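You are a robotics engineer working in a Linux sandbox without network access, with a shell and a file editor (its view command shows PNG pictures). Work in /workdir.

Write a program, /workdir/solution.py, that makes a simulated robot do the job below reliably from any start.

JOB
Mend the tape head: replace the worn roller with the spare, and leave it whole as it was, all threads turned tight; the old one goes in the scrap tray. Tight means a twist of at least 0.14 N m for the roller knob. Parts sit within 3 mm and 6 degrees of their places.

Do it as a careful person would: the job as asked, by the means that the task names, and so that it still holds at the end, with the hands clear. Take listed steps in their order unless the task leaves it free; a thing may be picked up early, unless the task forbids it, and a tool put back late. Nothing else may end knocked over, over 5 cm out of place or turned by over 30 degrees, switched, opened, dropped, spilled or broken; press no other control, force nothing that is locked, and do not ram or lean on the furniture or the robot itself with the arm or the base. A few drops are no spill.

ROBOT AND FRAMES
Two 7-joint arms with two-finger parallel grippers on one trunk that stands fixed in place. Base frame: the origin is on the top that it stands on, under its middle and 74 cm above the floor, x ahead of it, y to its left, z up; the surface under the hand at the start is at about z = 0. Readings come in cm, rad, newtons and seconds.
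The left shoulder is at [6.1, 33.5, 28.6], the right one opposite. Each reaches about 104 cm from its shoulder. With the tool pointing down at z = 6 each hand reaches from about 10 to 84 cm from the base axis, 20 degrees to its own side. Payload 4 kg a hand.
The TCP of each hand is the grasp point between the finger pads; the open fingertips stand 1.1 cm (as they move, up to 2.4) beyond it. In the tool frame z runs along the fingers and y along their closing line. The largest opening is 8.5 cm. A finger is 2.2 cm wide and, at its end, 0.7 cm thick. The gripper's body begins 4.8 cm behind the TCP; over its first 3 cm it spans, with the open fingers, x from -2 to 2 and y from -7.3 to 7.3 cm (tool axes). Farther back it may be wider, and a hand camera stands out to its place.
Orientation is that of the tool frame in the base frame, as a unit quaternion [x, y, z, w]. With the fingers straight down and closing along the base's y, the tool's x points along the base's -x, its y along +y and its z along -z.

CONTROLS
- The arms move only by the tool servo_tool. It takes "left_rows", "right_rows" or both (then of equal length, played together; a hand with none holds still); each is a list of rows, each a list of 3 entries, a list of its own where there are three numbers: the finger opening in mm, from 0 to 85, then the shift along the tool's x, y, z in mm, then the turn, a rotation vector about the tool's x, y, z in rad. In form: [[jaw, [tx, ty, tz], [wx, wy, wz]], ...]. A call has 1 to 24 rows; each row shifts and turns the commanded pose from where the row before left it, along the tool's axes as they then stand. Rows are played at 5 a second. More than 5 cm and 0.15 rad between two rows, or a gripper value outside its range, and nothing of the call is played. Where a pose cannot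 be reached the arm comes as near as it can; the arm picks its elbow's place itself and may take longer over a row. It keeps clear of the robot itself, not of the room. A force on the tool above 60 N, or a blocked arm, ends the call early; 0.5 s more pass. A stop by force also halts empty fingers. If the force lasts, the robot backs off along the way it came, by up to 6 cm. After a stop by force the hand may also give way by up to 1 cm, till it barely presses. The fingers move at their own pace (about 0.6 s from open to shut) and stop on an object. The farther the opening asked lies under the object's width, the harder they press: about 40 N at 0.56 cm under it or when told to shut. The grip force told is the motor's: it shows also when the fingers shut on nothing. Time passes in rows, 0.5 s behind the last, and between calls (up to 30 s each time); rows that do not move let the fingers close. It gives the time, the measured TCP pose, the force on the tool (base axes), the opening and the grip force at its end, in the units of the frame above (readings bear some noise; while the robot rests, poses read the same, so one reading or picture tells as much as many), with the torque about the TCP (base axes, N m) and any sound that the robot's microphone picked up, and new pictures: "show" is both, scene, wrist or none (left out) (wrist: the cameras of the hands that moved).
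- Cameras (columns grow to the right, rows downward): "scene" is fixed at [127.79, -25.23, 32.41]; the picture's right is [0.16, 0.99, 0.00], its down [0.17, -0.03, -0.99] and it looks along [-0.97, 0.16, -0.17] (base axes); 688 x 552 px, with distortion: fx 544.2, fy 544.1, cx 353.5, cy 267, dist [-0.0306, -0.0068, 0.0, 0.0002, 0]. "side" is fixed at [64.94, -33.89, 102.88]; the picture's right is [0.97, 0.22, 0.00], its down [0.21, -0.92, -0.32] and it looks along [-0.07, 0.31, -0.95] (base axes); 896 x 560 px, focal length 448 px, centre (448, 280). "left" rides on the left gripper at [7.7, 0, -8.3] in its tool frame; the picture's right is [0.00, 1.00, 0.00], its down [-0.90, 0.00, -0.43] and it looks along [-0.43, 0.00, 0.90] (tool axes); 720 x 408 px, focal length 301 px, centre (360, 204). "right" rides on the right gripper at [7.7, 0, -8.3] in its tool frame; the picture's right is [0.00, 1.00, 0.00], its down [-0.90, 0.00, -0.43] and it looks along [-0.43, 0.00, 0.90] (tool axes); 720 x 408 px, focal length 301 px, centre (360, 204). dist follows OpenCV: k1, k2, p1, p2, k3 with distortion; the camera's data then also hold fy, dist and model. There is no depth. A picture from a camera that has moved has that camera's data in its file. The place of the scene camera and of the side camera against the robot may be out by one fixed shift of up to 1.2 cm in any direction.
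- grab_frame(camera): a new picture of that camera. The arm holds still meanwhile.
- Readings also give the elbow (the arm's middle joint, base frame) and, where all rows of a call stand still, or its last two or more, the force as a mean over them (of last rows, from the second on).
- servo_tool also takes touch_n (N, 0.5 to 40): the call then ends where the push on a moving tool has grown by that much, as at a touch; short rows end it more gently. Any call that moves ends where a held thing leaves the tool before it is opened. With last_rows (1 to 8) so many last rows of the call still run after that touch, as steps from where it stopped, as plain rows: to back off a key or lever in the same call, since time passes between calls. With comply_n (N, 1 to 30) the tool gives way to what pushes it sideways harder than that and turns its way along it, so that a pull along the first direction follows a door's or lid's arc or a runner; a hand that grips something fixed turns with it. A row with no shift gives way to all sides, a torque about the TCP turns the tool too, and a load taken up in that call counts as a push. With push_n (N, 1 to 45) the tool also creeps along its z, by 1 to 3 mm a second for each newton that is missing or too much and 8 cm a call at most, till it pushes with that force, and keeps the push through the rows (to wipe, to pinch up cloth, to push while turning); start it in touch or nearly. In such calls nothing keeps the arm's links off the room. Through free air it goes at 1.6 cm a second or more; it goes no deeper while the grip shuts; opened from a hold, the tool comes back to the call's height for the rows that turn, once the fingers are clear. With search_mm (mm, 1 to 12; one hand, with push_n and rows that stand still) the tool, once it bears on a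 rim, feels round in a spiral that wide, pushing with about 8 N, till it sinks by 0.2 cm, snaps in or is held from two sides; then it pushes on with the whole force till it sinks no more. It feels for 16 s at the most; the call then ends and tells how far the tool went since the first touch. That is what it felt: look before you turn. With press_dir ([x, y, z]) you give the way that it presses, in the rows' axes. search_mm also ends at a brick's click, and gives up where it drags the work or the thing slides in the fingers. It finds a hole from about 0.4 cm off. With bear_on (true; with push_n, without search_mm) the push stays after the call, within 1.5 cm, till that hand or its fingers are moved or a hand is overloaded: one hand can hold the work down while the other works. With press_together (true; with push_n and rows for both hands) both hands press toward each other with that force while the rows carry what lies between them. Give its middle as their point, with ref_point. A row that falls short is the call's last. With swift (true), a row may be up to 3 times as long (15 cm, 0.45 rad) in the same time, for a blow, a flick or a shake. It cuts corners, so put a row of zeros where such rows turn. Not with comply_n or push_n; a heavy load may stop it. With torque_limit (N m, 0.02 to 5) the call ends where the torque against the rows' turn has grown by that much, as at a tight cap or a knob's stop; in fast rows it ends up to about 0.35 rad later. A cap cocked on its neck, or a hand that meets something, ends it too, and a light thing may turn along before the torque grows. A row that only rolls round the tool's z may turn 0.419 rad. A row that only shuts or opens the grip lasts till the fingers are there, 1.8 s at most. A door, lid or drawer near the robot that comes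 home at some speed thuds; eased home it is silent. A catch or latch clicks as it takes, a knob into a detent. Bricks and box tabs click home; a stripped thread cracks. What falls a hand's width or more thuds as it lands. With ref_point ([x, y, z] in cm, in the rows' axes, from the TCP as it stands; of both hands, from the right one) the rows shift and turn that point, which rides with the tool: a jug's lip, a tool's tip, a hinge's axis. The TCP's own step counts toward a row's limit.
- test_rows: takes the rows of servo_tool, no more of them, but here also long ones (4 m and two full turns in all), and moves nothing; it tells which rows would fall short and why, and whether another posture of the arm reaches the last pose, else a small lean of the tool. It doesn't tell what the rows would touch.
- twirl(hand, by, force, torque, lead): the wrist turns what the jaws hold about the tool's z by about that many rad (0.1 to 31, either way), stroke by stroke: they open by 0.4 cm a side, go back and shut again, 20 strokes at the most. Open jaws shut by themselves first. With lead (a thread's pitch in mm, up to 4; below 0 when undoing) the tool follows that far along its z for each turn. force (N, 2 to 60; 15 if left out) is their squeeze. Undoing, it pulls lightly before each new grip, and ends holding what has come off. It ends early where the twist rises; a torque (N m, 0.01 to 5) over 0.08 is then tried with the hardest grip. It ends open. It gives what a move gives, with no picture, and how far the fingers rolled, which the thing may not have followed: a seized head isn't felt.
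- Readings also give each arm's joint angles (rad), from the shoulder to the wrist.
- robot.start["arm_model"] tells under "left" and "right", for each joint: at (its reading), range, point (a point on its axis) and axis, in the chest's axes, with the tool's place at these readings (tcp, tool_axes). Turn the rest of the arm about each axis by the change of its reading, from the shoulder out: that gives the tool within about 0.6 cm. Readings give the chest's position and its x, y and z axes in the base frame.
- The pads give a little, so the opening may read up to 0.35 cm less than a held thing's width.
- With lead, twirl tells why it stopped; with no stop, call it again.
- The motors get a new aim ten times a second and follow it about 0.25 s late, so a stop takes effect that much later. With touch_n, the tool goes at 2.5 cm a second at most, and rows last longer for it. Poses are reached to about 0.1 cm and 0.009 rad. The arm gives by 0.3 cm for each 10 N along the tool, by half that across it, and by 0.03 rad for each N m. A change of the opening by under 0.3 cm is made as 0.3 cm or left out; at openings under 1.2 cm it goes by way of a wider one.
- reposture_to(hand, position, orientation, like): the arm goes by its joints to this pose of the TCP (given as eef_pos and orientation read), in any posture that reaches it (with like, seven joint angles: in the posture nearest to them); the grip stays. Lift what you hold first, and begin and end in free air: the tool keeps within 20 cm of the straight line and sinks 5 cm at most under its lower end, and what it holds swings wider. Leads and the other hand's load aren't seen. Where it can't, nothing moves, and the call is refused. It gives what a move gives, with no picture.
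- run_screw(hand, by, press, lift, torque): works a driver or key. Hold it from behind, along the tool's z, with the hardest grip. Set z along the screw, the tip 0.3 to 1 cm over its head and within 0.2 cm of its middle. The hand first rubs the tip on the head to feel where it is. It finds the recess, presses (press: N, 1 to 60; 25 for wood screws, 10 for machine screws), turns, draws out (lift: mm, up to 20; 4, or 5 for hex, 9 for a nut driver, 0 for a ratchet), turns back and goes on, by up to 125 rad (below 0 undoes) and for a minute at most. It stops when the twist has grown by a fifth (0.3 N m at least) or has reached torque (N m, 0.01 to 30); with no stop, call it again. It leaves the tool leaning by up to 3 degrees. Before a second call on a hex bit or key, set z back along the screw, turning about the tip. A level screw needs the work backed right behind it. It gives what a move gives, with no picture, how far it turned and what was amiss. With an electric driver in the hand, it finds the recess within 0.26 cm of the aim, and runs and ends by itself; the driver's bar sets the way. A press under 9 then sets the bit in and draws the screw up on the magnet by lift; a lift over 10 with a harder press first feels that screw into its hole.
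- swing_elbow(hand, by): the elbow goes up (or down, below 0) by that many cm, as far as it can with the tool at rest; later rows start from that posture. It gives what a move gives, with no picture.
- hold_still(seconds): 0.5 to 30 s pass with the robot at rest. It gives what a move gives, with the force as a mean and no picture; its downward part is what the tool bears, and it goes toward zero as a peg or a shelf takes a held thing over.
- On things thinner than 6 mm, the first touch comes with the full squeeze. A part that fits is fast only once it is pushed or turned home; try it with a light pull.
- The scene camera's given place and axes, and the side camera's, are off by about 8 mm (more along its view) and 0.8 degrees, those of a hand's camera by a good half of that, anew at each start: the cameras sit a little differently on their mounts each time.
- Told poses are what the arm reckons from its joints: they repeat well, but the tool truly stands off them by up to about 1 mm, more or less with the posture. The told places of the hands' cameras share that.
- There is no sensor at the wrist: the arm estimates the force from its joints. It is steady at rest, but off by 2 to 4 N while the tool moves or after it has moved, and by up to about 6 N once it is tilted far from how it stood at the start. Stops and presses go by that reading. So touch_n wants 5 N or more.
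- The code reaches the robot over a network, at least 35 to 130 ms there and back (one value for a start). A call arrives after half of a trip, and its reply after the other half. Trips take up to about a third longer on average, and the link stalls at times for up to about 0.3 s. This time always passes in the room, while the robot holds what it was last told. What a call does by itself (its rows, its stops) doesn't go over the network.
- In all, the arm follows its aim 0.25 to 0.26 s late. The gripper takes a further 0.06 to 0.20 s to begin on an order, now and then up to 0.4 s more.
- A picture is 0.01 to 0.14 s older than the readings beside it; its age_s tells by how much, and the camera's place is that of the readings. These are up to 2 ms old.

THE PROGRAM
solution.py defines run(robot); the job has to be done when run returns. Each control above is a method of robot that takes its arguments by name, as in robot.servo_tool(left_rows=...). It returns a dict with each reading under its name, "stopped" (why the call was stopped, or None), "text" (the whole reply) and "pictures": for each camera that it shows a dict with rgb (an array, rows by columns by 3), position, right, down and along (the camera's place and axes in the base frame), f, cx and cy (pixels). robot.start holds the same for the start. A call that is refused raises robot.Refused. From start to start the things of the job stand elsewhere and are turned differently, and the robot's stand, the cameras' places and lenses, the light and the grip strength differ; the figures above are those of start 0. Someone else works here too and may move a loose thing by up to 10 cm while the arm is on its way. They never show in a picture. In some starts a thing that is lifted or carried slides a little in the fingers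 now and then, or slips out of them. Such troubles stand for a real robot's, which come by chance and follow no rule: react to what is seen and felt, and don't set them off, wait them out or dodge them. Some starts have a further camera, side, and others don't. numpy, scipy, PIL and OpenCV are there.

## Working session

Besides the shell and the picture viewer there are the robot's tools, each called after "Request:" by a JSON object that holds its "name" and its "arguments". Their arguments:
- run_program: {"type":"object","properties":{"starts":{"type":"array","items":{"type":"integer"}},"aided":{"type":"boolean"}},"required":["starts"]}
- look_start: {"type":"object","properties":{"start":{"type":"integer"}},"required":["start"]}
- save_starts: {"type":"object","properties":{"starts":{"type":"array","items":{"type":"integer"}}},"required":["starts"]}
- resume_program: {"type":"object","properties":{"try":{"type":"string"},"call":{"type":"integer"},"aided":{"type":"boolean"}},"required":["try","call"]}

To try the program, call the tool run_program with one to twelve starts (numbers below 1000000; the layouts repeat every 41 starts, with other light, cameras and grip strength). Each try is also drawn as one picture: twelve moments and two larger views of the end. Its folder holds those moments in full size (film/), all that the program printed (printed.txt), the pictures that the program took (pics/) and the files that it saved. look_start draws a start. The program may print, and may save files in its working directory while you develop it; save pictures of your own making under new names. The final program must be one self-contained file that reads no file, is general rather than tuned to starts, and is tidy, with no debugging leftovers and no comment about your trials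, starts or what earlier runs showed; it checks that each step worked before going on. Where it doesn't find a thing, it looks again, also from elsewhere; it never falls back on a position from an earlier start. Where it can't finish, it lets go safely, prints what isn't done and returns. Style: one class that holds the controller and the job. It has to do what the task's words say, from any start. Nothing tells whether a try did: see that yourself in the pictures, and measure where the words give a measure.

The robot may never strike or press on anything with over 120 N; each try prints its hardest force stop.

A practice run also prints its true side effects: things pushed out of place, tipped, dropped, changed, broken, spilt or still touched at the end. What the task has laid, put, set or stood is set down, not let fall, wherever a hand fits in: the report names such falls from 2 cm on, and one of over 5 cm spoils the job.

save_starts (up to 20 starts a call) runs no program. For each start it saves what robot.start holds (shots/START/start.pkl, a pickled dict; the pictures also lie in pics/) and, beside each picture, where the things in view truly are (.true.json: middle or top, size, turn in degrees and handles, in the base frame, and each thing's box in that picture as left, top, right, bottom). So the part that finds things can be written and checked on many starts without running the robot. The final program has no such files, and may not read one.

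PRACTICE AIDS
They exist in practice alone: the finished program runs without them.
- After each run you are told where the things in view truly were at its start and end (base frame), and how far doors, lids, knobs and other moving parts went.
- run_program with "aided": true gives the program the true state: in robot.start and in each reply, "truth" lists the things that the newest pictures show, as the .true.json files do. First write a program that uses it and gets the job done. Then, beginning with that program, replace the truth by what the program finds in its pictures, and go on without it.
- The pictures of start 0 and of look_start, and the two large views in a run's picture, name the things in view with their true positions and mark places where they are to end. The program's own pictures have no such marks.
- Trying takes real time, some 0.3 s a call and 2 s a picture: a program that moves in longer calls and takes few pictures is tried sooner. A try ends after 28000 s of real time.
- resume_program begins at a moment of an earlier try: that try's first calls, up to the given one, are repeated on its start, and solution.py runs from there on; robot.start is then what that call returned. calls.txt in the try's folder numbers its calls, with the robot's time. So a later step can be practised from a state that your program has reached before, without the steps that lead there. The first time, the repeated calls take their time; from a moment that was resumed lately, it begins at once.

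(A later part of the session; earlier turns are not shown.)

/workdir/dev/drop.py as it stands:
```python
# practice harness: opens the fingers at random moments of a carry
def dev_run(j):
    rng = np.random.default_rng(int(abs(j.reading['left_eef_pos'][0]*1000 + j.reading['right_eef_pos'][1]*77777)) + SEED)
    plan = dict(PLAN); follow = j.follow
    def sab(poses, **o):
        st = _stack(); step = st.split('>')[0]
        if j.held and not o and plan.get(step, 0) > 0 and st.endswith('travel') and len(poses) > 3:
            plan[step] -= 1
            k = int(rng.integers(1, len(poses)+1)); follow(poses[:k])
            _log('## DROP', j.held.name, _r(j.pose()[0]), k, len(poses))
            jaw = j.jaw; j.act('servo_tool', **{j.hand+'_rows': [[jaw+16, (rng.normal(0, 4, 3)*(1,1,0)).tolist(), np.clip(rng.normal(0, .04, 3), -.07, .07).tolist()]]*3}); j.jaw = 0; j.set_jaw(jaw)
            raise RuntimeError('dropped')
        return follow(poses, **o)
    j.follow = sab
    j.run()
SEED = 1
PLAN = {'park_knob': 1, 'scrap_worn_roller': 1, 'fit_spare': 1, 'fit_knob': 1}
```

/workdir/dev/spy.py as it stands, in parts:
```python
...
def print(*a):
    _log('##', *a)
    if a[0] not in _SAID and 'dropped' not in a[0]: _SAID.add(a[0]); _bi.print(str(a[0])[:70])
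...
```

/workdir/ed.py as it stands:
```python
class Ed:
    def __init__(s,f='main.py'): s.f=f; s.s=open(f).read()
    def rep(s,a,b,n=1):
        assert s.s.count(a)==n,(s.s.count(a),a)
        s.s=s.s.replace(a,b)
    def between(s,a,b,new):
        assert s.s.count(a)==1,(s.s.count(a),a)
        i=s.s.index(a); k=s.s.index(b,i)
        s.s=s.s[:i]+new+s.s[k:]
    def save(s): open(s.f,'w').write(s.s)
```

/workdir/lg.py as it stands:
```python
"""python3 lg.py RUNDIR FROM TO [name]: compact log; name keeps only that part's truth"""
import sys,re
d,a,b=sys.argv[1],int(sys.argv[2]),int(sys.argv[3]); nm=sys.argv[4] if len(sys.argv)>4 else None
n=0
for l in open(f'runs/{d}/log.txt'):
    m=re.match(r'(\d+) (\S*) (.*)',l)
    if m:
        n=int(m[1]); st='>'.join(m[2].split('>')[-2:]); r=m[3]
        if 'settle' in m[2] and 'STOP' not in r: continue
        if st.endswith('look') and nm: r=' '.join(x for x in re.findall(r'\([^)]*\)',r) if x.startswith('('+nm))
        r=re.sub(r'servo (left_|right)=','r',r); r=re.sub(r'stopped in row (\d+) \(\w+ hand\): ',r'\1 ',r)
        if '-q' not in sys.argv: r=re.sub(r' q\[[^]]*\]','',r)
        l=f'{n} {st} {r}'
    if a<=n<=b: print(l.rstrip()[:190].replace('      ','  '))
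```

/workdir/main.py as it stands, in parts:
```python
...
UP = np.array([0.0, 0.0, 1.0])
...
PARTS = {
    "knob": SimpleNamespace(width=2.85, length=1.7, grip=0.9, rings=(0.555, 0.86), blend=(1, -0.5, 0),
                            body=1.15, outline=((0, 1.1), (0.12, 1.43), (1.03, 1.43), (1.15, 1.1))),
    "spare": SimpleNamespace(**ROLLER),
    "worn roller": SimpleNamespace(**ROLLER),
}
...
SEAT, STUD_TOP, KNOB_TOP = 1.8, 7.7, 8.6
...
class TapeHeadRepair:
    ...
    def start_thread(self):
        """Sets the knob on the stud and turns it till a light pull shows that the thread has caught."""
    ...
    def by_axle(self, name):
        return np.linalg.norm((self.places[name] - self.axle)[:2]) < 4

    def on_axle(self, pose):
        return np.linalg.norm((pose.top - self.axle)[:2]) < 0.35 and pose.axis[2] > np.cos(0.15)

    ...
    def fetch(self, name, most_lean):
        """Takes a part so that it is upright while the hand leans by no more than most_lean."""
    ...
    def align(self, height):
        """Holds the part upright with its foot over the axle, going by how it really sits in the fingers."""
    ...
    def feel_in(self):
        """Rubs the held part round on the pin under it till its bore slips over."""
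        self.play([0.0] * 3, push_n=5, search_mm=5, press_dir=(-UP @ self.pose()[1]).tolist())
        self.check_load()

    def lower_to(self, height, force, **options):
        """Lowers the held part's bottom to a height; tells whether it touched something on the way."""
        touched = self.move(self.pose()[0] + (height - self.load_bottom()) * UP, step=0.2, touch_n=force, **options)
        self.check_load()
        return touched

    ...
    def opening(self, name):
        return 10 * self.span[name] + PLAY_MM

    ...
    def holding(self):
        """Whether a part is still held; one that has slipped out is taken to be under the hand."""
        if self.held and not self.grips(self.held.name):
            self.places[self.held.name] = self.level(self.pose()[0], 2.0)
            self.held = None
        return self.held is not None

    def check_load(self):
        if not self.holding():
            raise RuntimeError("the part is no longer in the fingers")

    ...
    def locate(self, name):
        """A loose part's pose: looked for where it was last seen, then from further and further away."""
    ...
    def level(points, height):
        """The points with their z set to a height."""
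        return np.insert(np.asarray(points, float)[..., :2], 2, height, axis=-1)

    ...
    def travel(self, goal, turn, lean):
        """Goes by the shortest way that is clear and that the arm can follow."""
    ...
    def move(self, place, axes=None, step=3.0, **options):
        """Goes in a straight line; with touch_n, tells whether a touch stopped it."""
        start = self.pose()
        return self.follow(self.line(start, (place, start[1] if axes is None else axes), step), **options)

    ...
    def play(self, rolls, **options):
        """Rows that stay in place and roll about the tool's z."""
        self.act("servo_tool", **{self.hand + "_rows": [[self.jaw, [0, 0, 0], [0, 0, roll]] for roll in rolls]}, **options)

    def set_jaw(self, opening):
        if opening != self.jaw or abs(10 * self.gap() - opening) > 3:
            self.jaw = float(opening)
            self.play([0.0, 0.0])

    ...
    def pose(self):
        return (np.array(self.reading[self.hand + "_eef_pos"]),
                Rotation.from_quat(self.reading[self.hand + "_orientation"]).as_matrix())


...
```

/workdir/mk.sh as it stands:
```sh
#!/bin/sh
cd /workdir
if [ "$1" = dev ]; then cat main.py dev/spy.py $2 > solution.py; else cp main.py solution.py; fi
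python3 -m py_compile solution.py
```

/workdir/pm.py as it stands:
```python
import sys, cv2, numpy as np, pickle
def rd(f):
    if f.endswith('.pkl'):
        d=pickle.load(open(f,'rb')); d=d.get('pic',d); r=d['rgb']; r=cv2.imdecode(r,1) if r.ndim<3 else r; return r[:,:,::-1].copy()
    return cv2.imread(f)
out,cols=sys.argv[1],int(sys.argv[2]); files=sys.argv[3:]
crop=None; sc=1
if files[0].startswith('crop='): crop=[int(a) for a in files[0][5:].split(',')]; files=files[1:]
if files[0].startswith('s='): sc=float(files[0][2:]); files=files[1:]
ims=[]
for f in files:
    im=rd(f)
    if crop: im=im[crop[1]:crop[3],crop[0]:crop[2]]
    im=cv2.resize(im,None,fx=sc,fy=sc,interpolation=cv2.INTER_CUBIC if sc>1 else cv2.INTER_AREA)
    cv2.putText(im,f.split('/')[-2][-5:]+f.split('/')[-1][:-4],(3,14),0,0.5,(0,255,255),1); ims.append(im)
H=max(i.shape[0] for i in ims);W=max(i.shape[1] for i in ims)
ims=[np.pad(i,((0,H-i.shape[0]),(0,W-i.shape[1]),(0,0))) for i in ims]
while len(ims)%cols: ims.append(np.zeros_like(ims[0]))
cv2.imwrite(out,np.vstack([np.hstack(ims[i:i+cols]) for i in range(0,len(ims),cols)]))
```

```bash
cd /workdir && cat > e4.py <<'EOF'
from ed import Ed
e=Ed()
e.rep('''        if self.holding() or not (self.by_axle("knob") and self.on_axle(self.locate("knob"))):
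            self.start_thread()
''','''        on_stud = not self.holding() and self.by_axle("knob") and self.on_axle(self.locate("knob"))
        if not (on_stud or self.start_thread(feel=False) or self.start_thread(feel=True)):
            raise RuntimeError("the thread has not caught")
''')
e.between('    def start_thread(self):','    def snug_knob','''    def start_thread(self, feel):
        """Sets the knob on the stud and turns it; tells by a light pull whether the thread has caught."""
        self.fetch("knob", 0.1)
        self.travel(self.level(self.axle, 13.0), 1.5, 0.0)
        self.align(STUD_TOP + 0.4)
        self.lower_to(STUD_TOP - 1.0, 5)
        if feel:
            self.feel_in()
        self.play([0.2] * 15, push_n=4)
        tcp = self.pose()[0]
        self.move(tcp + 0.8 * UP, step=0.1, touch_n=8)
        self.check_load()
        if self.pose()[0][2] > tcp[2] + 0.35:
            self.move(tcp + 2.5 * UP)
            return False
        self.set_jaw(self.opening("knob"))
        self.held, self.places["knob"] = None, self.level(self.axle, KNOB_TOP - PARTS["knob"].length / 2)
        return True

''')
e.save()
EOF
python3 e4.py && sed -i 's/^SEED = .*/SEED = 2/' dev/drop.py && ./mk.sh dev dev/drop.py
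```

```text
(no output)
```

Request:
{"name": "run_program", "arguments": {"starts": [1,16,19,33,9,12,13,14,20,25,39,4], "aided": true}}

```text
start 1: the program ran to its end; ended at 689 s after 456 calls; force stops 0; side effects: none; picture: runs/020_start1/film.png
truly, at the start (base frame, cm): spare middle [65.7, -19.8, 2.5], turned -148.0 degrees; wiping roller middle [63.5, -9.0, 4.3], turned 0.0 degrees; roller knob middle [46.5, -9.0, 7.8], turned 0.0 degrees; roller knob middle [63.5, -9.0, 7.8], turned 0.0 degrees; worn roller middle [46.5, -9.0, 4.3], turned 0.0 degrees; scrap tray top [25.5, 0.7, 0.4], turned 29.0 degrees; tape head leaflet middle [60.4, 19.3, 13.3], turned -3.0 degrees; scrap tray middle [25.5, 0.7, 1.5], turned 29.0 degrees
truly, at the end (base frame, cm): spare middle [46.5, -9.0, 4.3], turned -136.0 degrees; wiping roller middle [63.5, -9.0, 4.3], turned 0.0 degrees; roller knob middle [47.1, -24.0, 0.9], turned 102.0 degrees; roller knob middle [63.5, -9.0, 7.8], turned 0.0 degrees; worn roller middle [30.5, 2.3, 2.4], turned 29.0 degrees; scrap tray top [25.4, 0.7, 0.4], turned 29.0 degrees
fit_knob: the arm cannot follow any way there
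Not done: screw the knob tight.

start 16: the program ran to its end; ended at 808 s after 347 calls; force stops 0; side effects: none; picture: runs/020_start16/film.png
truly, at the start (base frame, cm): spare middle [85.0, -1.7, 2.5], turned 40.0 degrees; wiping roller middle [68.5, -9.0, 4.3], turned 0.0 degrees; roller knob middle [51.5, -9.0, 7.8], turned 0.0 degrees; roller knob middle [68.5, -9.0, 7.8], turned 0.0 degrees; worn roller middle [51.5, -9.0, 4.3], turned 0.0 degrees; scrap tray top [37.4, -7.8, 0.4], turned -17.0 degrees; tape head leaflet middle [51.2, 18.8, 13.3], turned 12.0 degrees; scrap tray middle [37.4, -7.8, 1.5], turned -17.0 degrees
truly, at the end (base frame, cm): spare middle [51.5, -9.0, 4.3], turned -69.0 degrees; wiping roller middle [68.5, -9.0, 4.3], turned 0.0 degrees; roller knob middle [51.5, -9.0, 7.8], turned 125.0 degrees; roller knob middle [68.5, -9.0, 7.8], turned 0.0 degrees; worn roller middle [36.6, -8.0, 2.9], turned 12.0 degrees; scrap tray top [37.4, -7.8, 0.4], turned -17.0 degrees
The knob held a twist of 0.35 N m.
The tape head is mended.

start 19: the program ran to its end; ended at 1128 s after 672 calls; force stops 0; side effects: none; picture: runs/020_start19/film.png
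truly, at the start (base frame, cm): spare middle [7.7, -11.0, 2.5], turned -47.0 degrees; wiping roller middle [21.0, -8.5, 4.3], turned -90.0 degrees; roller knob middle [21.0, 8.5, 7.8], turned -90.0 degrees; roller knob middle [21.0, -8.5, 7.8], turned -90.0 degrees; worn roller middle [21.0, 8.5, 4.3], turned -90.0 degrees; scrap tray top [22.7, 26.4, 0.4], turned -92.0 degrees; tape head leaflet middle [50.6, -6.0, 13.3], turned -105.0 degrees; scrap tray middle [22.7, 26.4, 1.5], turned -92.0 degrees
truly, at the end (base frame, cm): spare middle [21.0, 8.5, 4.3], turned -95.0 degrees; wiping roller middle [21.0, -8.5, 4.3], turned -90.0 degrees; roller knob middle [21.0, 8.5, 7.8], turned -8.0 degrees; roller knob middle [21.0, -8.5, 7.8], turned -90.0 degrees; worn roller middle [22.2, 26.1, 2.9], turned -34.0 degrees; scrap tray top [22.7, 26.5, 0.4], turned -92.0 degrees; tape head leaflet middle [50.6, -6.0, 13.3], turned -105.0 degrees
scrap_worn_roller: the fingers do not get round the worn roller
The knob held a twist of 0.59 N m.
The tape head is mended.

start 33: the program ran to its end; ended at 1377 s after 997 calls; force stops 0; side effects: head worn was dropped, not set down; picture: runs/020_start33/film.png
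truly, at the start (base frame, cm): spare middle [9.1, -22.3, 2.5], turned -91.0 degrees; wiping roller middle [21.0, -8.5, 4.3], turned -90.0 degrees; roller knob middle [21.0, 8.5, 7.8], turned -90.0 degrees; roller knob middle [21.0, -8.5, 7.8], turned -90.0 degrees; worn roller middle [21.0, 8.5, 4.3], turned -90.0 degrees; scrap tray top [27.5, 31.5, 0.4], turned -104.0 degrees; tape head leaflet middle [56.2, 11.1, 13.3], turned -106.0 degrees; scrap tray middle [27.5, 31.5, 1.5], turned -104.0 degrees
truly, at the end (base frame, cm): spare middle [9.1, -22.3, 2.5], turned -91.0 degrees; wiping roller middle [21.0, -8.5, 4.3], turned -90.0 degrees; roller knob middle [3.5, 12.3, 0.9], turned 147.0 degrees; roller knob middle [21.0, -8.5, 7.8], turned -90.0 degrees; worn roller middle [20.1, 36.0, 1.9], turned -167.0 degrees; scrap tray top [27.6, 31.8, 0.4], turned -105.0 degrees
scrap_worn_roller: the arm cannot follow any way there
scrap_worn_roller: the hand cannot get to the worn roller
scrap_worn_roller: the fingers do not get round the worn roller
Not done: put the worn roller in the tray; fit the spare; screw the kn

start 9: the program ran to its end; ended at 942 s after 877 calls; force stops 0; side effects: head worn was dropped, not set down; picture: runs/020_start9/film.png
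truly, at the start (base frame, cm): spare middle [23.9, 1.2, 2.5], turned -19.0 degrees; wiping roller middle [41.5, 9.0, 4.3], turned -180.0 degrees; roller knob middle [58.5, 9.0, 7.8], turned 180.0 degrees; roller knob middle [41.5, 9.0, 7.8], turned 180.0 degrees; worn roller middle [58.5, 9.0, 4.3], turned 180.0 degrees; scrap tray top [72.9, 3.2, 0.4], turned -148.0 degrees; tape head leaflet middle [63.0, -22.9, 13.3], turned -178.0 degrees
truly, at the end (base frame, cm): spare middle [23.9, 1.2, 2.5], turned -19.0 degrees; wiping roller middle [41.5, 9.0, 4.3], turned -180.0 degrees; roller knob middle [52.9, 22.0, 0.9], turned 128.0 degrees; roller knob middle [41.5, 9.0, 7.8], turned 180.0 degrees; worn roller middle [58.5, 9.0, 4.3], turned -180.0 degrees; scrap tray top [72.9, 3.2, 0.4], turned -148.0 degrees
scrap_worn_roller: the fingers do not get round the worn roller
Not done: put the worn roller in the tray; fit the spare; screw the kn

start 12: the program ran to its end; ended at 756 s after 309 calls; force stops 0; side effects: none; picture: runs/020_start12/film.png
truly, at the start (base frame, cm): spare middle [96.6, -4.4, 2.5], turned -31.0 degrees; wiping roller middle [68.5, -9.0, 4.3], turned 0.0 degrees; roller knob middle [51.5, -9.0, 7.8], turned 0.0 degrees; roller knob middle [68.5, -9.0, 7.8], turned 0.0 degrees; worn roller middle [51.5, -9.0, 4.3], turned 0.0 degrees; scrap tray top [36.6, -3.1, 0.4], turned -36.0 degrees; tape head leaflet middle [58.9, 24.6, 13.3], turned -15.0 degrees; scrap tray middle [36.6, -3.1, 1.5], turned -36.0 degrees
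truly, at the end (base frame, cm): spare middle [51.6, -9.0, 4.3], turned -16.0 degrees; wiping roller middle [68.5, -9.0, 4.3], turned 0.0 degrees; roller knob middle [51.5, -9.0, 7.8], turned 151.0 degrees; roller knob middle [68.5, -9.0, 7.8], turned 0.0 degrees; worn roller middle [37.4, -1.2, 2.4], turned -105.0 degrees; scrap tray top [36.6, -3.1, 0.4], turned -36.0 degrees
The knob held a twist of 0.39 N m.
The tape head is mended.

start 13: the program ran to its end; ended at 1879 s after 1159 calls; force stops 0; side effects: none; picture: runs/020_start13/film.png
truly, at the start (base frame, cm): spare middle [45.3, 8.9, 2.5], turned 15.0 degrees; wiping roller middle [51.5, 9.0, 4.3], turned -180.0 degrees; roller knob middle [68.5, 9.0, 7.8], turned 180.0 degrees; roller knob middle [51.5, 9.0, 7.8], turned 180.0 degrees; worn roller middle [68.5, 9.0, 4.3], turned 180.0 degrees; scrap tray top [88.5, -1.7, 0.4], turned 172.0 degrees; tape head leaflet middle [67.7, -27.2, 13.3], turned 167.0 degrees
truly, at the end (base frame, cm): spare middle [68.6, 9.0, 4.3], turned -24.0 degrees; wiping roller middle [51.5, 9.0, 4.3], turned -180.0 degrees; roller knob middle [68.5, 9.0, 7.8], turned 37.0 degrees; roller knob middle [51.5, 9.0, 7.8], turned 180.0 degrees; worn roller middle [89.6, -1.9, 2.9], turned 137.0 degrees; scrap tray top [88.5, -1.7, 0.4], turned 172.0 degrees
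fit_spare: stopped in row 1 (left hand): the held thing left the tool;
fit_knob: the knob cannot be taken upright
The knob held a twist of 0.37 N m.
The tape head is mended.

start 14: the program ran to its end; ended at 1306 s after 1063 calls; force stops 0; side effects: none; picture: runs/020_start14/film.png
truly, at the start (base frame, cm): spare middle [68.6, 6.1, 2.5], turned -130.0 degrees; wiping roller middle [68.5, -9.0, 4.3], turned 0.0 degrees; roller knob middle [51.5, -9.0, 7.8], turned 0.0 degrees; roller knob middle [68.5, -9.0, 7.8], turned 0.0 degrees; worn roller middle [51.5, -9.0, 4.3], turned 0.0 degrees; scrap tray top [26.5, -6.1, 0.4], turned 24.0 degrees; tape head leaflet middle [59.4, 25.5, 13.3], turned -12.0 degrees; scrap tray middle [26.5, -6.1, 1.5], turned 24.0 degrees
truly, at the end (base frame, cm): spare middle [68.1, 2.6, 2.6], turned -167.0 degrees; wiping roller middle [68.5, -9.0, 4.3], turned 0.0 degrees; roller knob middle [56.8, -21.4, 0.9], turned -137.0 degrees; roller knob middle [68.5, -9.0, 7.8], turned 0.0 degrees; worn roller middle [28.2, -5.5, 2.9], turned 33.0 degrees; scrap tray top [26.5, -6.1, 0.4], turned 24.0 degrees
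fit_spare: the fingers do not get round the spare
Not done: fit the spare; screw the knob tight.

start 20: the program ran to its end; ended at 857 s after 369 calls; force stops 0; side effects: none; picture: runs/020_start20/film.png
truly, at the start (base frame, cm): spare middle [53.2, -0.1, 2.5], turned 133.0 degrees; wiping roller middle [54.8, 13.8, 4.3], turned 45.0 degrees; roller knob middle [42.8, 1.8, 7.8], turned 45.0 degrees; roller knob middle [54.8, 13.8, 7.8], turned 45.0 degrees; worn roller middle [42.8, 1.8, 4.3], turned 45.0 degrees; scrap tray top [38.1, -10.8, 0.4], turned 58.0 degrees; tape head leaflet middle [34.5, 32.2, 13.3], turned 45.0 degrees; scrap tray middle [38.1, -10.8, 1.5], turned 58.0 degrees
truly, at the end (base frame, cm): spare middle [42.7, 1.8, 4.3], turned -146.0 degrees; wiping roller middle [54.8, 13.8, 4.3], turned 45.0 degrees; roller knob middle [42.8, 1.8, 7.8], turned 166.0 degrees; roller knob middle [54.8, 13.8, 7.8], turned 45.0 degrees; worn roller middle [36.3, -10.8, 2.9], turned 29.0 degrees; scrap tray top [37.3, -10.3, 0.4], turned 59.0 degrees
park_knob: something is under the knob
fit_spare: stopped in row 6 (right hand): the held thing left the tool
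The knob held a twist of 0.36 N m.
The tape head is mended.

start 25: the program ran to its end; ended at 2905 s after 3126 calls; force stops 0; side effects: head worn was dropped, not set down; picture: runs/020_start25/film.png
truly, at the start (base frame, cm): spare middle [56.5, 18.5, 2.5], turned 127.0 degrees; wiping roller middle [41.5, 9.0, 4.3], turned 180.0 degrees; roller knob middle [58.5, 9.0, 7.8], turned 180.0 degrees; roller knob middle [41.5, 9.0, 7.8], turned 180.0 degrees; worn roller middle [58.5, 9.0, 4.3], turned 180.0 degrees; scrap tray top [73.9, 12.4, 0.4], turned 168.0 degrees; tape head leaflet middle [58.0, -23.3, 13.3], turned 172.0 degrees
truly, at the end (base frame, cm): spare middle [56.5, 18.5, 2.5], turned 127.0 degrees; wiping roller middle [41.5, 9.0, 4.3], turned 180.0 degrees; roller knob middle [63.1, 32.1, 0.9], turned -15.0 degrees; roller knob middle [41.5, 9.0, 7.8], turned 180.0 degrees; worn roller middle [61.4, 8.1, 2.8], turned 177.0 degrees; scrap tray top [73.9, 12.4, 0.4], turned 168.0 degrees
scrap_worn_roller: the fingers do not get round the worn roller
scrap_worn_roller: the worn roller is nowhere to be seen
Not done: put the worn roller in the tray; fit the spare; screw the kn

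start 39: the program ran to its end; ended at 2694 s after 1878 calls; force stops 0; side effects: none; picture: runs/020_start39/film.png
truly, at the start (base frame, cm): spare middle [28.5, -17.8, 2.5], turned -128.0 degrees; wiping roller middle [21.0, -8.5, 4.3], turned -90.0 degrees; roller knob middle [21.0, 8.5, 7.8], turned -90.0 degrees; roller knob middle [21.0, -8.5, 7.8], turned -90.0 degrees; worn roller middle [21.0, 8.5, 4.3], turned -90.0 degrees; scrap tray top [24.8, 22.6, 0.4], turned -74.0 degrees; tape head leaflet middle [55.7, -5.1, 13.3], turned -71.0 degrees; scrap tray middle [24.8, 22.6, 1.5], turned -74.0 degrees
truly, at the end (base frame, cm): spare middle [-3.1, 18.2, 2.5], turned 105.0 degrees; wiping roller middle [21.0, -8.5, 4.3], turned -90.0 degrees; roller knob middle [7.7, 13.1, 0.9], turned -81.0 degrees; roller knob middle [21.0, -8.5, 7.8], turned -90.0 degrees; worn roller middle [23.5, 22.2, 2.9], turned 14.0 degrees; scrap tray top [24.8, 22.6, 0.4], turned -74.0 degrees; tape head leaflet middle [55.7, -5.1, 13.3], turned -71.0 degrees
scrap_worn_roller: the arm cannot follow any way there
fit_spare: the arm cannot follow any way there
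fit_spare: the spare cannot be taken upright
Not done: fit the spare; screw the knob tight.

start 4: the program ran to its end; ended at 845 s after 396 calls; force stops 0; side effects: none; picture: runs/020_start4/film.png
truly, at the start (base frame, cm): spare middle [56.6, -23.1, 2.5], turned 19.0 degrees; wiping roller middle [63.5, -14.0, 4.3], turned 0.0 degrees; roller knob middle [46.5, -14.0, 7.8], turned 0.0 degrees; roller knob middle [63.5, -14.0, 7.8], turned 0.0 degrees; worn roller middle [46.5, -14.0, 4.3], turned 0.0 degrees; scrap tray top [27.6, -7.6, 0.4], turned 9.0 degrees; tape head leaflet middle [56.3, 14.9, 13.3], turned -11.0 degrees; scrap tray middle [27.6, -7.6, 1.5], turned 9.0 degrees
truly, at the end (base frame, cm): spare middle [46.5, -14.0, 4.3], turned 82.0 degrees; wiping roller middle [63.5, -14.0, 4.3], turned 0.0 degrees; roller knob middle [46.5, -14.0, 7.8], turned 13.0 degrees; roller knob middle [63.5, -14.0, 7.8], turned 0.0 degrees; worn roller middle [27.5, -7.7, 2.4], turned 0.0 degrees; scrap tray top [27.6, -7.6, 0.4], turned 9.0 degrees
The knob held a twist of 0.49 N m.
The tape head is mended.
```

```bash
cd /workdir; cat > tr.py <<'EOF'
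"""troubles of runs, compressed"""
import sys,glob,itertools,re
for f in sorted(glob.glob(f'runs/{sys.argv[1]}*/log.txt')):
    L=[];n=0
    for l in open(f):
        m=re.match(r'(\d+) ',l)
        if m: n=int(m[1])
        if l.startswith('##') and 'dropped' not in l: L.append((l[3:].strip()[:62],n))
    k=0;out=[]
    for t,g in itertools.groupby(L,key=lambda a:a[0]):
        g=list(g); out.append(f"[{g[0][1]}] {t}"+(f" x{len(g)}" if len(g)>1 else ''))
    print('==',f[5:-8]); print('   '+'\n   '.join(out[:int(sys.argv[2]) if len(sys.argv)>2 else 99]))
EOF
for s in 1/ 33 9 14 25 39 13 19 20; do python3 tr.py 020_start$s 9; done 2>&1 | cut -c1-100; python3 tr.py 020_start1 | head -12
```

```text
== 020_start33
   [72] DROP knob [18.97, 9.68, 14.99] 8 36
   [113] DROP worn roller [22.52, 13.41, 15.88] 4 12
   [187] scrap_worn_roller: the arm cannot follow any way there
   [352] scrap_worn_roller: the hand cannot get to the worn roller x9
   [988] scrap_worn_roller: the fingers do not get round the worn rolle
   [988] Not done: put the worn roller in the tray; fit the spare; scre
== 020_start9
   [73] DROP knob [56.17, 15.85, 7.97] 17 33
   [134] DROP worn roller [58.53, 8.99, 14.6] 1 10
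   [202] scrap_worn_roller: the fingers do not get round the worn rolle x11
   [872] Not done: put the worn roller in the tray; fit the spare; scre
== 020_start14
   [74] DROP knob [56.75, -21.18, 8.01] 32 35
   [100] DROP worn roller [28.28, -5.43, 9.9] 11 13
   [135] DROP spare [68.56, 5.99, 13.52] 4 16
   [228] fit_spare: the fingers do not get round the spare x11
   [1058] Not done: fit the spare; screw the knob tight.
== 020_start25
   [70] DROP knob [58.52, 8.97, 14.91] 2 34
   [141] DROP worn roller [62.87, 9.76, 16.05] 4 10
   [468] scrap_worn_roller: the fingers do not get round the worn rolle x2
   [1028] scrap_worn_roller: the worn roller is nowhere to be seen
   [1437] scrap_worn_roller: the fingers do not get round the worn rolle x8
   [3121] Not done: put the worn roller in the tray; fit the spare; scre
== 020_start39
   [75] DROP knob [16.89, 10.94, 13.91] 14 36
   [152] DROP worn roller [21.12, 8.43, 16.01] 2 9
   [197] scrap_worn_roller: the arm cannot follow any way there x5
   [323] DROP spare [28.4, -7.23, 15.95] 8 16
   [376] fit_spare: the arm cannot follow any way there x4
   [659] fit_spare: the spare cannot be taken upright x7
   [1872] Not done: fit the spare; screw the knob tight.
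== 020_start13
   [71] DROP knob [68.44, 9.51, 14.95] 3 30
   [108] DROP worn roller [89.01, -2.03, 8.98] 11 12
   [143] DROP spare [47.73, 8.72, 16.01] 6 15
   [184] fit_spare: stopped in row 1 (left hand): the held thing left t
   [281] DROP knob [68.81, 22.33, 7.98] 20 32
   [470] fit_knob: the knob cannot be taken upright x4
   [1155] The knob held a twist of 0.37 N m.
   [1155] The tape head is mended.
== 020_start19
   [72] DROP knob [14.57, 10.78, 7.95] 20 36
   [137] DROP worn roller [21.87, 18.39, 11.99] 6 10
   [238] scrap_worn_roller: the fingers do not get round the worn rolle x3
   [496] DROP spare [12.22, -1.8, 11.0] 5 11
   [573] DROP knob [15.51, 10.53, 13.97] 10 19
   [669] The knob held a twist of 0.59 N m.
   [669] The tape head is mended.
== 020_start20
   [73] DROP knob [49.55, -4.02, 11.96] 16 37
   [126] park_knob: something is under the knob x6
   [200] DROP worn roller [36.97, -11.04, 8.98] 8 9
   [237] fit_spare: stopped in row 6 (right hand): the held thing left 
   [302] DROP knob [55.71, -14.07, 7.86] 15 17
   [365] The knob held a twist of 0.36 N m.
   [365] The tape head is mended.
== 020_start1
   [75] DROP knob [46.42, -9.53, 14.99] 3 35
   [148] DROP worn roller [32.16, -1.48, 10.87] 8 12
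   [221] DROP spare [57.59, -17.0, 9.92] 3 10
   [291] DROP knob [47.77, -22.78, 8.08] 18 24
   [391] fit_knob: the arm cannot follow any way there x11
   [442] Not done: screw the knob tight.
== 020_start12
   [73] DROP knob [55.86, -18.57, 7.97] 26 35
   [102] DROP worn roller [49.28, -7.75, 15.95] 3 10
   [151] DROP spare [85.49, -13.78, 8.02] 6 14
   [246] DROP knob [55.11, -21.37, 8.04] 16 19
```

```bash
cd /workdir && python3 lg.py 020_start1 330 396 roll -q | cut -c1-200 | grep -av 'set_jaw\|has_moved' | tail -42
```

```text
  fit_outline {top: [46.48,-23.69,1.47],axis: [0.88,-0.47,0.04]}
  find_end None
  grasp_stance [{place: [46.47,-23.69,2.78],turn: -0.73,lean: -0.6,room: 1.63,score: 1.14},2.85]
350 pick>travel r14 t594 p[46.44,-23.69,8.78] F[-1.0,0.1,1.8] Tz0.03 g4.49/0.0 q[-1.1,-2.7,-1.4,2.1]
352 pick>move r13 touch=8 t597 p[46.42,-23.69,2.82] F[0.1,0.7,-0.1] Tz0.06 g4.49/0.0 q[-1.0,-2.6,-1.4,2.1]
356 pick>move r2 t601 p[46.49,-23.73,3.39] F[0.2,-0.1,0.5] Tz-0.08 g2.81/17.1 q[-1.0,-2.6,-1.4,2.1]
358 pick>move r3 t603 p[46.48,-23.68,5.77] F[-0.8,-0.1,-0.6] Tz-0.04 g2.81/29.8 q[-1.0,-2.6,-1.4,2.1]
359 measure_load>look (roller,[45.9,-23.3,4.4],90,61.0)
  find_end {top: [46.42,-23.6,4.36],axis: [0.87,-0.49,-0.0]}
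  stance {place: [47.0,-24.0,3.5],turn: -0.8,lean: 0.98,room: 2.6,score: 1.14}
361 carry_to>travel r17 t608 p[45.75,-23.22,8.0] F[-1.1,1.1,-0.5] Tz0.11 g2.81/30.4 q[-0.2,-1.4,-1.2,-0.0]
362 measure_load>look (roller,[46.9,-23.9,7.3],0,105.0)
  find_end {top: [46.8,-23.88,8.06],axis: [-0.01,-0.01,1.0]}
363 lower_to>move r24 touch=6 t613 p[45.77,-23.24,3.35] F[-0.9,0.6,0.9] Tz0.01 g2.81/30.2 q[-0.2,-1.4,-1.2,-0.2]
364 lower_to>move r24 touch=6 t615 p[45.77,-23.24,2.25] F[-0.6,0.1,0.7] Tz0.04 g2.81/30.1 q[-0.2,-1.3,-1.2,-0.2] STOP 8 the force on the tool changed by as muc
365 measure_load>look (roller,[46.9,-24.0,1.6],0,105.0)
  find_end {top: [46.83,-23.9,2.25],axis: [-0.02,-0.01,1.0]}
368 release>move r5 t620 p[45.75,-23.26,8.25] F[-0.9,-0.2,-1.6] Tz0.04 g4.53/0.1 q[-0.2,-1.4,-1.2,-0.0]
  stance {place: [45.97,-19.99,14.0],turn: 0.0,lean: 0.0,room: 5.48,score: 1.2}
371 hover>travel r18 t626 p[46.01,-19.94,13.94] F[-0.6,0.2,-0.4] Tz0.01 g8.49/0.2 q[-1.0,-2.5,-1.0,2.5]
372 inspect>look (roller,[46.9,-24.0,0.9],0,103.0)
  stance {place: [47.71,-27.8,14.0],turn: 0.0,lean: 0.0,room: 9.65,score: 1.2}
374 hover>travel r5 t628 p[47.71,-27.83,14.04] F[-0.9,1.1,0.8] Tz-0.03 g8.51/0.0 q[-0.9,-2.5,-1.0,2.6]
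375 inspect>look (roller,[46.9,-24.0,0.9],0,103.0)
  find_end {top: [46.89,-23.85,1.71],axis: [0.0,0.0,1.0]}
  grasp_stance [{place: [46.89,-23.85,2.61],turn: 0.0,lean: 0.0,room: 1.51,score: 1.2},2.85]
378 pick>travel r5 t631 p[46.89,-23.88,8.62] F[-0.3,0.7,1.2] Tz0.09 g4.53/0.0 q[-0.9,-2.4,-0.9,2.4]
380 pick>move r13 touch=8 t635 p[46.89,-23.85,2.6] F[-1.7,0.9,1.2] Tz0.07 g4.53/0.0 q[-0.7,-2.3,-0.7,2.4]
384 pick>move r3 t638 p[46.96,-23.91,3.3] F[-1.1,0.3,-1.3] Tz0.02 g2.88/16.8 q[-0.8,-2.3,-0.7,2.4]
386 pick>move r3 t641 p[46.82,-23.79,5.57] F[0.0,0.1,-0.8] Tz0.0 g2.88/37.2 q[-0.8,-2.3,-0.8,2.4]
387 measure_load>look (roller,[46.8,-23.8,3.8],0,103.0)
  find_end {top: [46.68,-23.76,4.56],axis: [-0.01,-0.0,1.0]}
388 travel>in_reach right hand would fall short: row 14, 15, 16, 17, 18 (row 14: joint 6, 7 at its end (1 is at the shoulder); short by 1.0 cm and 0.087 rad; another post
389 travel>in_reach right hand would fall short: row 12, 13, 14 (row 12: joint 6, 7 at its end (1 is at the shoulder); short by 1.6 cm and 0.209 rad; another posture of t
390 travel>in_reach right hand would fall short: row 10, 11, 12, 13 (row 10: joint 6, 7 at its end (1 is at the shoulder); short by 3.3 cm and 0.122 rad; another posture
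391 travel>in_reach right hand would fall short: row 10, 11, 12, 13, 14 (row 10: joint 7 at its end (1 is at the shoulder); short by 0.8 cm and 0.035 rad; another posture
## fit_knob: the arm cannot follow any way there
392 back_off hold_ secon=1.0 t643 p[46.82,-23.79,5.58] F[-0.1,0.2,-0.7] Tz0.0 g2.88/37.2 q[-0.8,-2.3,-0.8,2.4]
393 back_off>move r17 touch=15 t647 p[46.84,-23.82,14.16] F[-2.0,0.7,0.2] Tz-0.07 g2.88/37.4 q[-1.0,-2.5,-1.0,2.5]
394 travel>in_reach right hand would fall short: row 13, 14, 15, 16, 17 (row 13: joint 6, 7 at its end (1 is at the shoulder); short by 1.0 cm and 0.087 rad; another post
395 travel>in_reach right hand would fall short: row 11, 12, 13 (row 11: joint 6, 7 at its end (1 is at the shoulder); short by 1.6 cm and 0.192 rad; another posture of t
396 travel>in_reach right hand would fall short: row 10, 11, 12, 13 (row 10: joint 6, 7 at its end (1 is at the shoulder); short by 1.7 cm and 0.122 rad; another posture
```

```bash
cd /workdir && python3 lg.py 020_start9 134 165 worn | cut -c1-170; python3 lg.py 020_start14 135 165 spare | cut -c1-170
```

```text
134 carry_to>travel r1 t377 p[58.53,8.99,14.6] F[-0.4,1.0,-4.1] Tz0.02 g3.98/29.1
## DROP worn roller [58.53, 8.99, 14.6] 1 10
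135 carry_to>travel r3 t378 p[59.12,9.06,14.75] F[0.1,0.7,-2.3] Tz-0.04 g4.8/0.1
136 travel>set_jaw r2 t379 p[59.12,9.07,14.76] F[0.1,0.4,-1.9] Tz0.08 g3.2/0.0
## scrap_worn_roller: dropped
137 back_off hold_ secon=1.0 t381 p[59.12,9.07,14.75] F[0.1,0.4,-1.9] Tz0.08 g3.2/0.1
138 back_off>set_jaw r2 t382 p[59.12,9.07,14.74] F[0.1,0.4,-1.9] Tz0.07 g4.6/0.0
  stance {place: [70.1,4.3,17.68],turn: 0.0,lean: 0.2,room: 11.47,score: 0.6}
140 hover>travel r7 t384 p[70.05,4.29,17.56] F[0.8,0.4,-2.0] Tz0.04 g4.6/0.0
141 locate_tray>look (worn r,[58.5,9.0,4.3],0,-180.0)
  find_tray {centre: [73.0,3.0,0.0]}
142 inspect>set_jaw r2 t386 p[70.05,4.31,17.59] F[0.7,0.6,-2.1] Tz0.02 g8.46/0.1
  stance {place: [60.76,12.72,14.0],turn: 0.0,lean: 0.0,room: 3.3,score: 1.2}
144 hover>travel r7 t388 p[60.79,12.72,14.12] F[0.2,0.3,-1.6] Tz0.12 g8.46/0.1
145 inspect>look (worn r,[58.5,9.0,4.3],0,-180.0)
  stance {place: [57.48,5.42,14.0],turn: 0.0,lean: 0.0,room: 3.3,score: 1.2}
147 hover>travel r5 t390 p[57.49,5.39,13.94] F[1.0,0.7,-0.4] Tz-0.06 g8.46/0.0
148 inspect>look (worn r,[58.5,9.0,4.3],0,-180.0)
  find_end {top: [58.55,9.01,6.79],axis: [0.0,0.0,1.0]}
  stance {place: [60.21,12.64,14.0],turn: 0.0,lean: 0.0,room: 3.3,score: 1.2}
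150 hover>travel r5 t392 p[60.18,12.62,14.03] F[-0.2,-1.4,-1.1] Tz0.07 g8.46/0.1
151 inspect>look (worn r,[58.5,9.0,4.3],0,-180.0)
  stance {place: [56.89,5.37,14.0],turn: 0.0,lean: 0.0,room: 3.3,score: 1.2}
153 hover>travel r5 t393 p[56.88,5.33,13.97] F[1.5,0.0,-2.2] Tz0.05 g8.46/0.1
154 inspect>look (worn r,[58.5,9.0,4.3],0,-180.0)
  find_end {top: [58.57,8.98,6.81],axis: [0.0,0.0,1.0]}
  grasp_stance [{place: [58.57,8.98,5.31],turn: 0.0,lean: 0.0,room: 1.41,score: 1.2},4.0]
155 pick>set_jaw r2 t395 p[56.89,5.36,13.96] F[1.5,0.1,-2.3] Tz0.06 g5.62/0.0
157 pick>travel r4 t396 p[58.64,8.95,11.33] F[-0.5,0.8,-1.0] Tz0.19 g5.62/0.1
158 has_moved>look (worn r,[58.5,9.0,4.3],0,-180.0)
  has_moved True
159 inspect>set_jaw r2 t398 p[58.66,8.96,11.31] F[-0.4,0.8,-1.0] Tz0.12 g8.46/0.1
  stance {place: [60.24,12.62,14.0],turn: 0.0,lean: 0.0,room: 3.3,score: 1.2}
161 hover>travel r4 t400 p[60.16,12.66,13.94] F[-0.9,-1.1,-1.7] Tz0.07 g8.46/0.1
162 inspect>look (worn r,[58.5,9.0,4.3],0,-180.0)
  stance {place: [56.91,5.34,14.0],turn: 0.0,lean: 0.0,room: 3.3,score: 1.2}
164 hover>travel r5 t401 p[56.89,5.33,13.98] F[-0.1,2.1,-2.2] Tz0.08 g8.46/0.1
165 inspect>look (worn r,[58.5,9.0,4.3],0,-180.0)
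  find_end {top: [58.56,8.99,6.8],axis: [0.0,0.0,1.0]}
  grasp_stance [{place: [58.56,8.99,5.3],turn: 0.0,lean: 0.0,room: 1.4,score: 1.2},4.0]
135 fit_spare>travel r4 t390 p[68.56,5.99,13.52] F[1.5,-0.4,-1.7] Tz-0.13 g3.84/29.5
## DROP spare [68.56, 5.99, 13.52] 4 16
136 fit_spare>travel r3 t391 p[69.59,5.01,13.72] F[1.0,-0.5,0.7] Tz-0.13 g4.8/0.1
137 travel>set_jaw r2 t392 p[69.59,5.0,13.7] F[1.2,-0.3,0.7] Tz-0.13 g3.19/0.0
## fit_spare: dropped
138 back_off hold_ secon=1.0 t394 p[69.58,5.01,13.7] F[1.1,-0.3,0.7] Tz-0.14 g3.19/0.0
139 back_off>set_jaw r2 t395 p[69.58,5.01,13.7] F[1.2,-0.3,0.7] Tz-0.13 g4.61/0.1
140 back_off>move r1 touch=15 t396 p[69.52,4.95,13.99] F[1.5,0.1,0.0] Tz-0.12 g4.61/0.1
141 inspect>set_jaw r2 t397 p[69.52,4.95,13.98] F[1.4,0.1,0.0] Tz-0.14 g8.47/0.1
  stance {place: [65.55,7.11,13.76],turn: 0.0,lean: 0.2,room: 1.28,score: 0.6}
142 travel>in_reach right hand would fall short: row 2, 4 (row 2: joint 4 at its end (1 is at the shoulder); short by 2.1 cm and 0.0 rad; another posture of the arm reach
144 hover>travel r24 t403 p[62.95,6.17,25.7] F[-0.4,-0.8,-1.0] Tz-0.12 g8.47/0.0
145 hover>travel r8 t405 p[65.71,7.12,13.86] F[-0.3,-0.4,0.7] Tz-0.09 g8.47/0.0
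146 inspect>look (spare,[68.1,2.6,2.6],73,-167.0)
  stance {place: [69.52,0.47,13.76],turn: 0.0,lean: 0.2,room: 3.15,score: 0.6}
148 hover>travel r12 t409 p[69.45,0.45,13.63] F[1.6,-1.0,1.9] Tz0.01 g8.47/0.2
149 inspect>look (spare,[68.1,2.6,2.6],73,-167.0)
  stance {place: [64.43,1.93,14.0],turn: 0.0,lean: 0.0,room: 2.6,score: 1.2}
151 hover>travel r5 t411 p[64.4,1.92,14.01] F[2.5,-0.6,1.3] Tz-0.13 g8.47/0.0
152 inspect>look (spare,[68.1,2.6,2.6],73,-167.0)
  find_end None
  stance {place: [70.83,5.76,13.46],turn: 0.0,lean: 0.3,room: 2.48,score: 0.5}
154 hover>travel r5 t413 p[70.87,5.83,13.63] F[-1.2,-1.5,1.1] Tz-0.15 g8.47/0.0
155 inspect>look (spare,[68.1,2.6,2.6],73,-167.0)
  stance {place: [72.02,-3.68,13.76],turn: 0.0,lean: 0.2,room: 4.18,score: 0.6}
157 hover>travel r6 t415 p[72.03,-3.7,13.68] F[1.2,1.2,-0.2] Tz-0.1 g8.47/0.1
158 inspect>look (spare,[68.1,2.6,2.6],73,-167.0)
  fit_outline {top: [68.08,0.21,3.35],axis: [-0.05,-0.95,0.3]}
  find_end None
  grasp_stance [{place: [68.11,2.59,3.58],turn: -0.57,lean: 0.1,room: -0.44,score: -2.01},5.0]
159 pick>set_jaw r2 t417 p[72.03,-3.67,13.66] F[1.2,1.1,-0.1] Tz-0.08 g6.6/0.1
161 pick>travel r10 t420 p[68.14,2.57,9.52] F[2.5,-0.9,1.4] Tz-0.06 g6.6/0.0
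162 has_moved>look (spare,[68.1,2.6,2.6],73,-167.0)
  has_moved False
163 pick>move r12 touch=8 t422 p[68.1,2.6,8.06] F[-2.1,-0.8,2.5] Tz-0.11 g6.6/0.9 STOP 6 the force on the tool changed by as muc
164 pick>move r1 t423 p[68.07,2.5,9.54] F[1.0,-0.7,-2.2] Tz-0.05 g6.6/0.1
165 inspect>set_jaw r2 t424 p[68.1,2.52,9.57] F[1.2,-0.8,-1.5] Tz-0.09 g8.47/0.0
  stance {place: [65.22,5.41,13.94],turn: 0.0,lean: 0.1,room: 2.05,score: 0.7}
```

```bash
cd /workdir && python3 lg.py 020_start1 291 350 roll -q | grep -a 'travel\|in_reach' | grep -ao '^[0-9]* [a-z_>]*\|q\[[^]]*\]' | tr '\n' ' '; echo; grep -a 'q\[' runs/020_start1/log.txt | awk '{print $1}' > /dev/null; grep -a 'travel servo' runs/020_start1/log.txt | awk '$1<291' | grep -ao '^[0-9]* \|q\[[^]]*\]' | tr -d '\n' | cut -c1-1800; python3 pm.py v/a.png 2 runs/020_start9/v158.pkl runs/020_start14/v162.pkl runs/020_start14/v158.pkl $(ls runs/020_start25/v*.pkl | awk -F/v '$2+0>150' | head -1)
```

```text
291 carry_to>travel q[0.8,-0.2,-0.4,-0.8] 292 carry_to>travel q[-1.2,-1.0,-2.0,0.2] 293 travel>set_jaw q[-1.2,-1.0,-2.0,0.2] 299 hover>travel q[-1.6,-2.0,-1.5,2.1] 302 hover>travel q[-1.6,-2.0,-1.5,2.1] 305 hover>travel q[-1.7,-2.0,-1.4,2.0] 308 hover>travel q[-1.7,-2.2,-1.7,2.2] 311 hover>travel q[-1.6,-2.0,-1.4,2.0] 314 hover>travel q[-1.6,-2.0,-1.4,2.0] 318 pick>travel q[-1.3,-2.3,-1.8,2.3] 329 carry_to>travel q[-0.6,-1.5,-1.7,-0.2] 330 carry_to>travel q[-0.6,-1.5,-1.7,-0.2] 340 hover>travel q[-1.3,-2.3,-1.2,2.3] 343 hover>travel q[-1.3,-2.3,-1.1,2.3] 346 hover>travel q[-1.3,-2.3,-1.1,2.2] 350 pick>travel q[-1.1,-2.7,-1.4,2.1] 
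6 q[-0.8,0.2,1.8,-0.2]9 q[-0.6,0.1,1.7,-0.1]12 q[-0.4,-0.3,0.8,0.3]15 q[-0.7,0.2,0.7,-0.2]18 q[-0.2,0.0,1.5,-0.0]19 q[-0.0,0.0,1.7,-0.0]21 q[-0.7,0.2,1.8,-0.2]24 q[-0.5,0.1,1.7,-0.1]27 q[-0.4,-0.3,0.8,0.3]30 q[-0.7,0.2,0.7,-0.1]33 q[-0.1,0.0,1.5,-0.0]34 q[-0.0,0.0,1.7,0.0]36 q[-0.6,0.3,1.2,-0.2]37 q[-0.6,0.3,1.1,-0.3]40 q[-0.9,0.6,1.2,1.0]43 q[-0.9,0.7,1.0,0.9]46 q[-0.5,0.4,0.9,-0.3]49 q[-0.1,0.0,0.9,-1.5]52 q[-0.1,0.0,0.9,-1.5]55 q[-0.4,0.3,1.3,-0.2]59 q[-0.5,0.3,1.0,-0.3]75 q[-1.1,0.8,1.2,2.8]76 q[-1.1,0.6,1.3,3.0]82 q[-0.4,0.3,0.9,0.8]83 q[-0.2,0.1,0.9,-0.1]86 q[-0.1,0.1,0.9,-0.1]89 q[-0.1,0.1,0.8,-0.1]92 q[-0.2,0.1,1.3,-0.1]95 q[-0.2,0.1,0.9,-0.1]98 q[-0.1,0.1,0.9,-0.1]101 q[-0.2,0.1,0.9,-0.1]104 q[-0.1,0.1,0.9,-0.1]108 q[0.0,-0.7,1.0,-0.7]119 q[-0.1,0.0,1.3,-0.0]129 q[-0.1,0.1,0.9,-0.1]132 q[-0.1,0.0,0.9,-0.0]135 q[-0.1,0.1,0.8,-0.1]138 q[-0.4,0.2,0.9,-0.2]142 q[-0.2,0.1,0.8,-0.1]148 q[-0.3,0.2,0.7,-0.1]149 q[-0.2,0.5,0.5,-0.3]155 q[-0.4,0.2,0.9,-0.2]159 q[-0.3,0.2,0.9,-0.2]162 q[-0.3,0.2,0.8,-0.2]165 q[-0.3,0.2,0.8,-0.2]168 q[-0.3,0.1,1.3,-0.1]171 q[-0.4,0.2,0.9,-0.2]174 q[-0.3,0.2,0.9,-0.2]177 q[-0.3,0.2,0.8,-0.2]180 q[-0.1,0.1,1.2,-0.0]183 q[-0.1,0.1,1.2,-0.0]187 q[-0.1,0.1,1.1,-0.0]191 q[-0.1,0.1,1.2,-0.0]194 q[-0.1,0.1,1.2,-0.0]197 q[-0.1,0.1,1.1,-0.1]200 q[-0.1,0.1,1.6,-0.0]203 q[-0.1,0.1,1.1,-0.1]206 q[-0.1,0.1,1.1,-0.0]210 q[-0.1,0.1,1.0,-0.1]221 q[-0.1,0.1,0.9,-0.1]222 q[-0.0,0.2,1.2,-0.1]229 q[-0.1,0.1,1.0,-0.1]232 q[-0.1,0.1,1.0,-0.1]236 q[-0.1,0.1,0.9,-0.1]247 q[-0.2,0.1,0.9,-0.1]265 q[-0.2,0.1,0.9,-0.1]268 q[-0.1,0.1,0.9,-0.1]271 q[-0.1,0.1,0.9,-0.1]274 q[-0.1,0.0,0.9,-0.0]278 q[-0.1,0.0,1.6,-0.0]
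```

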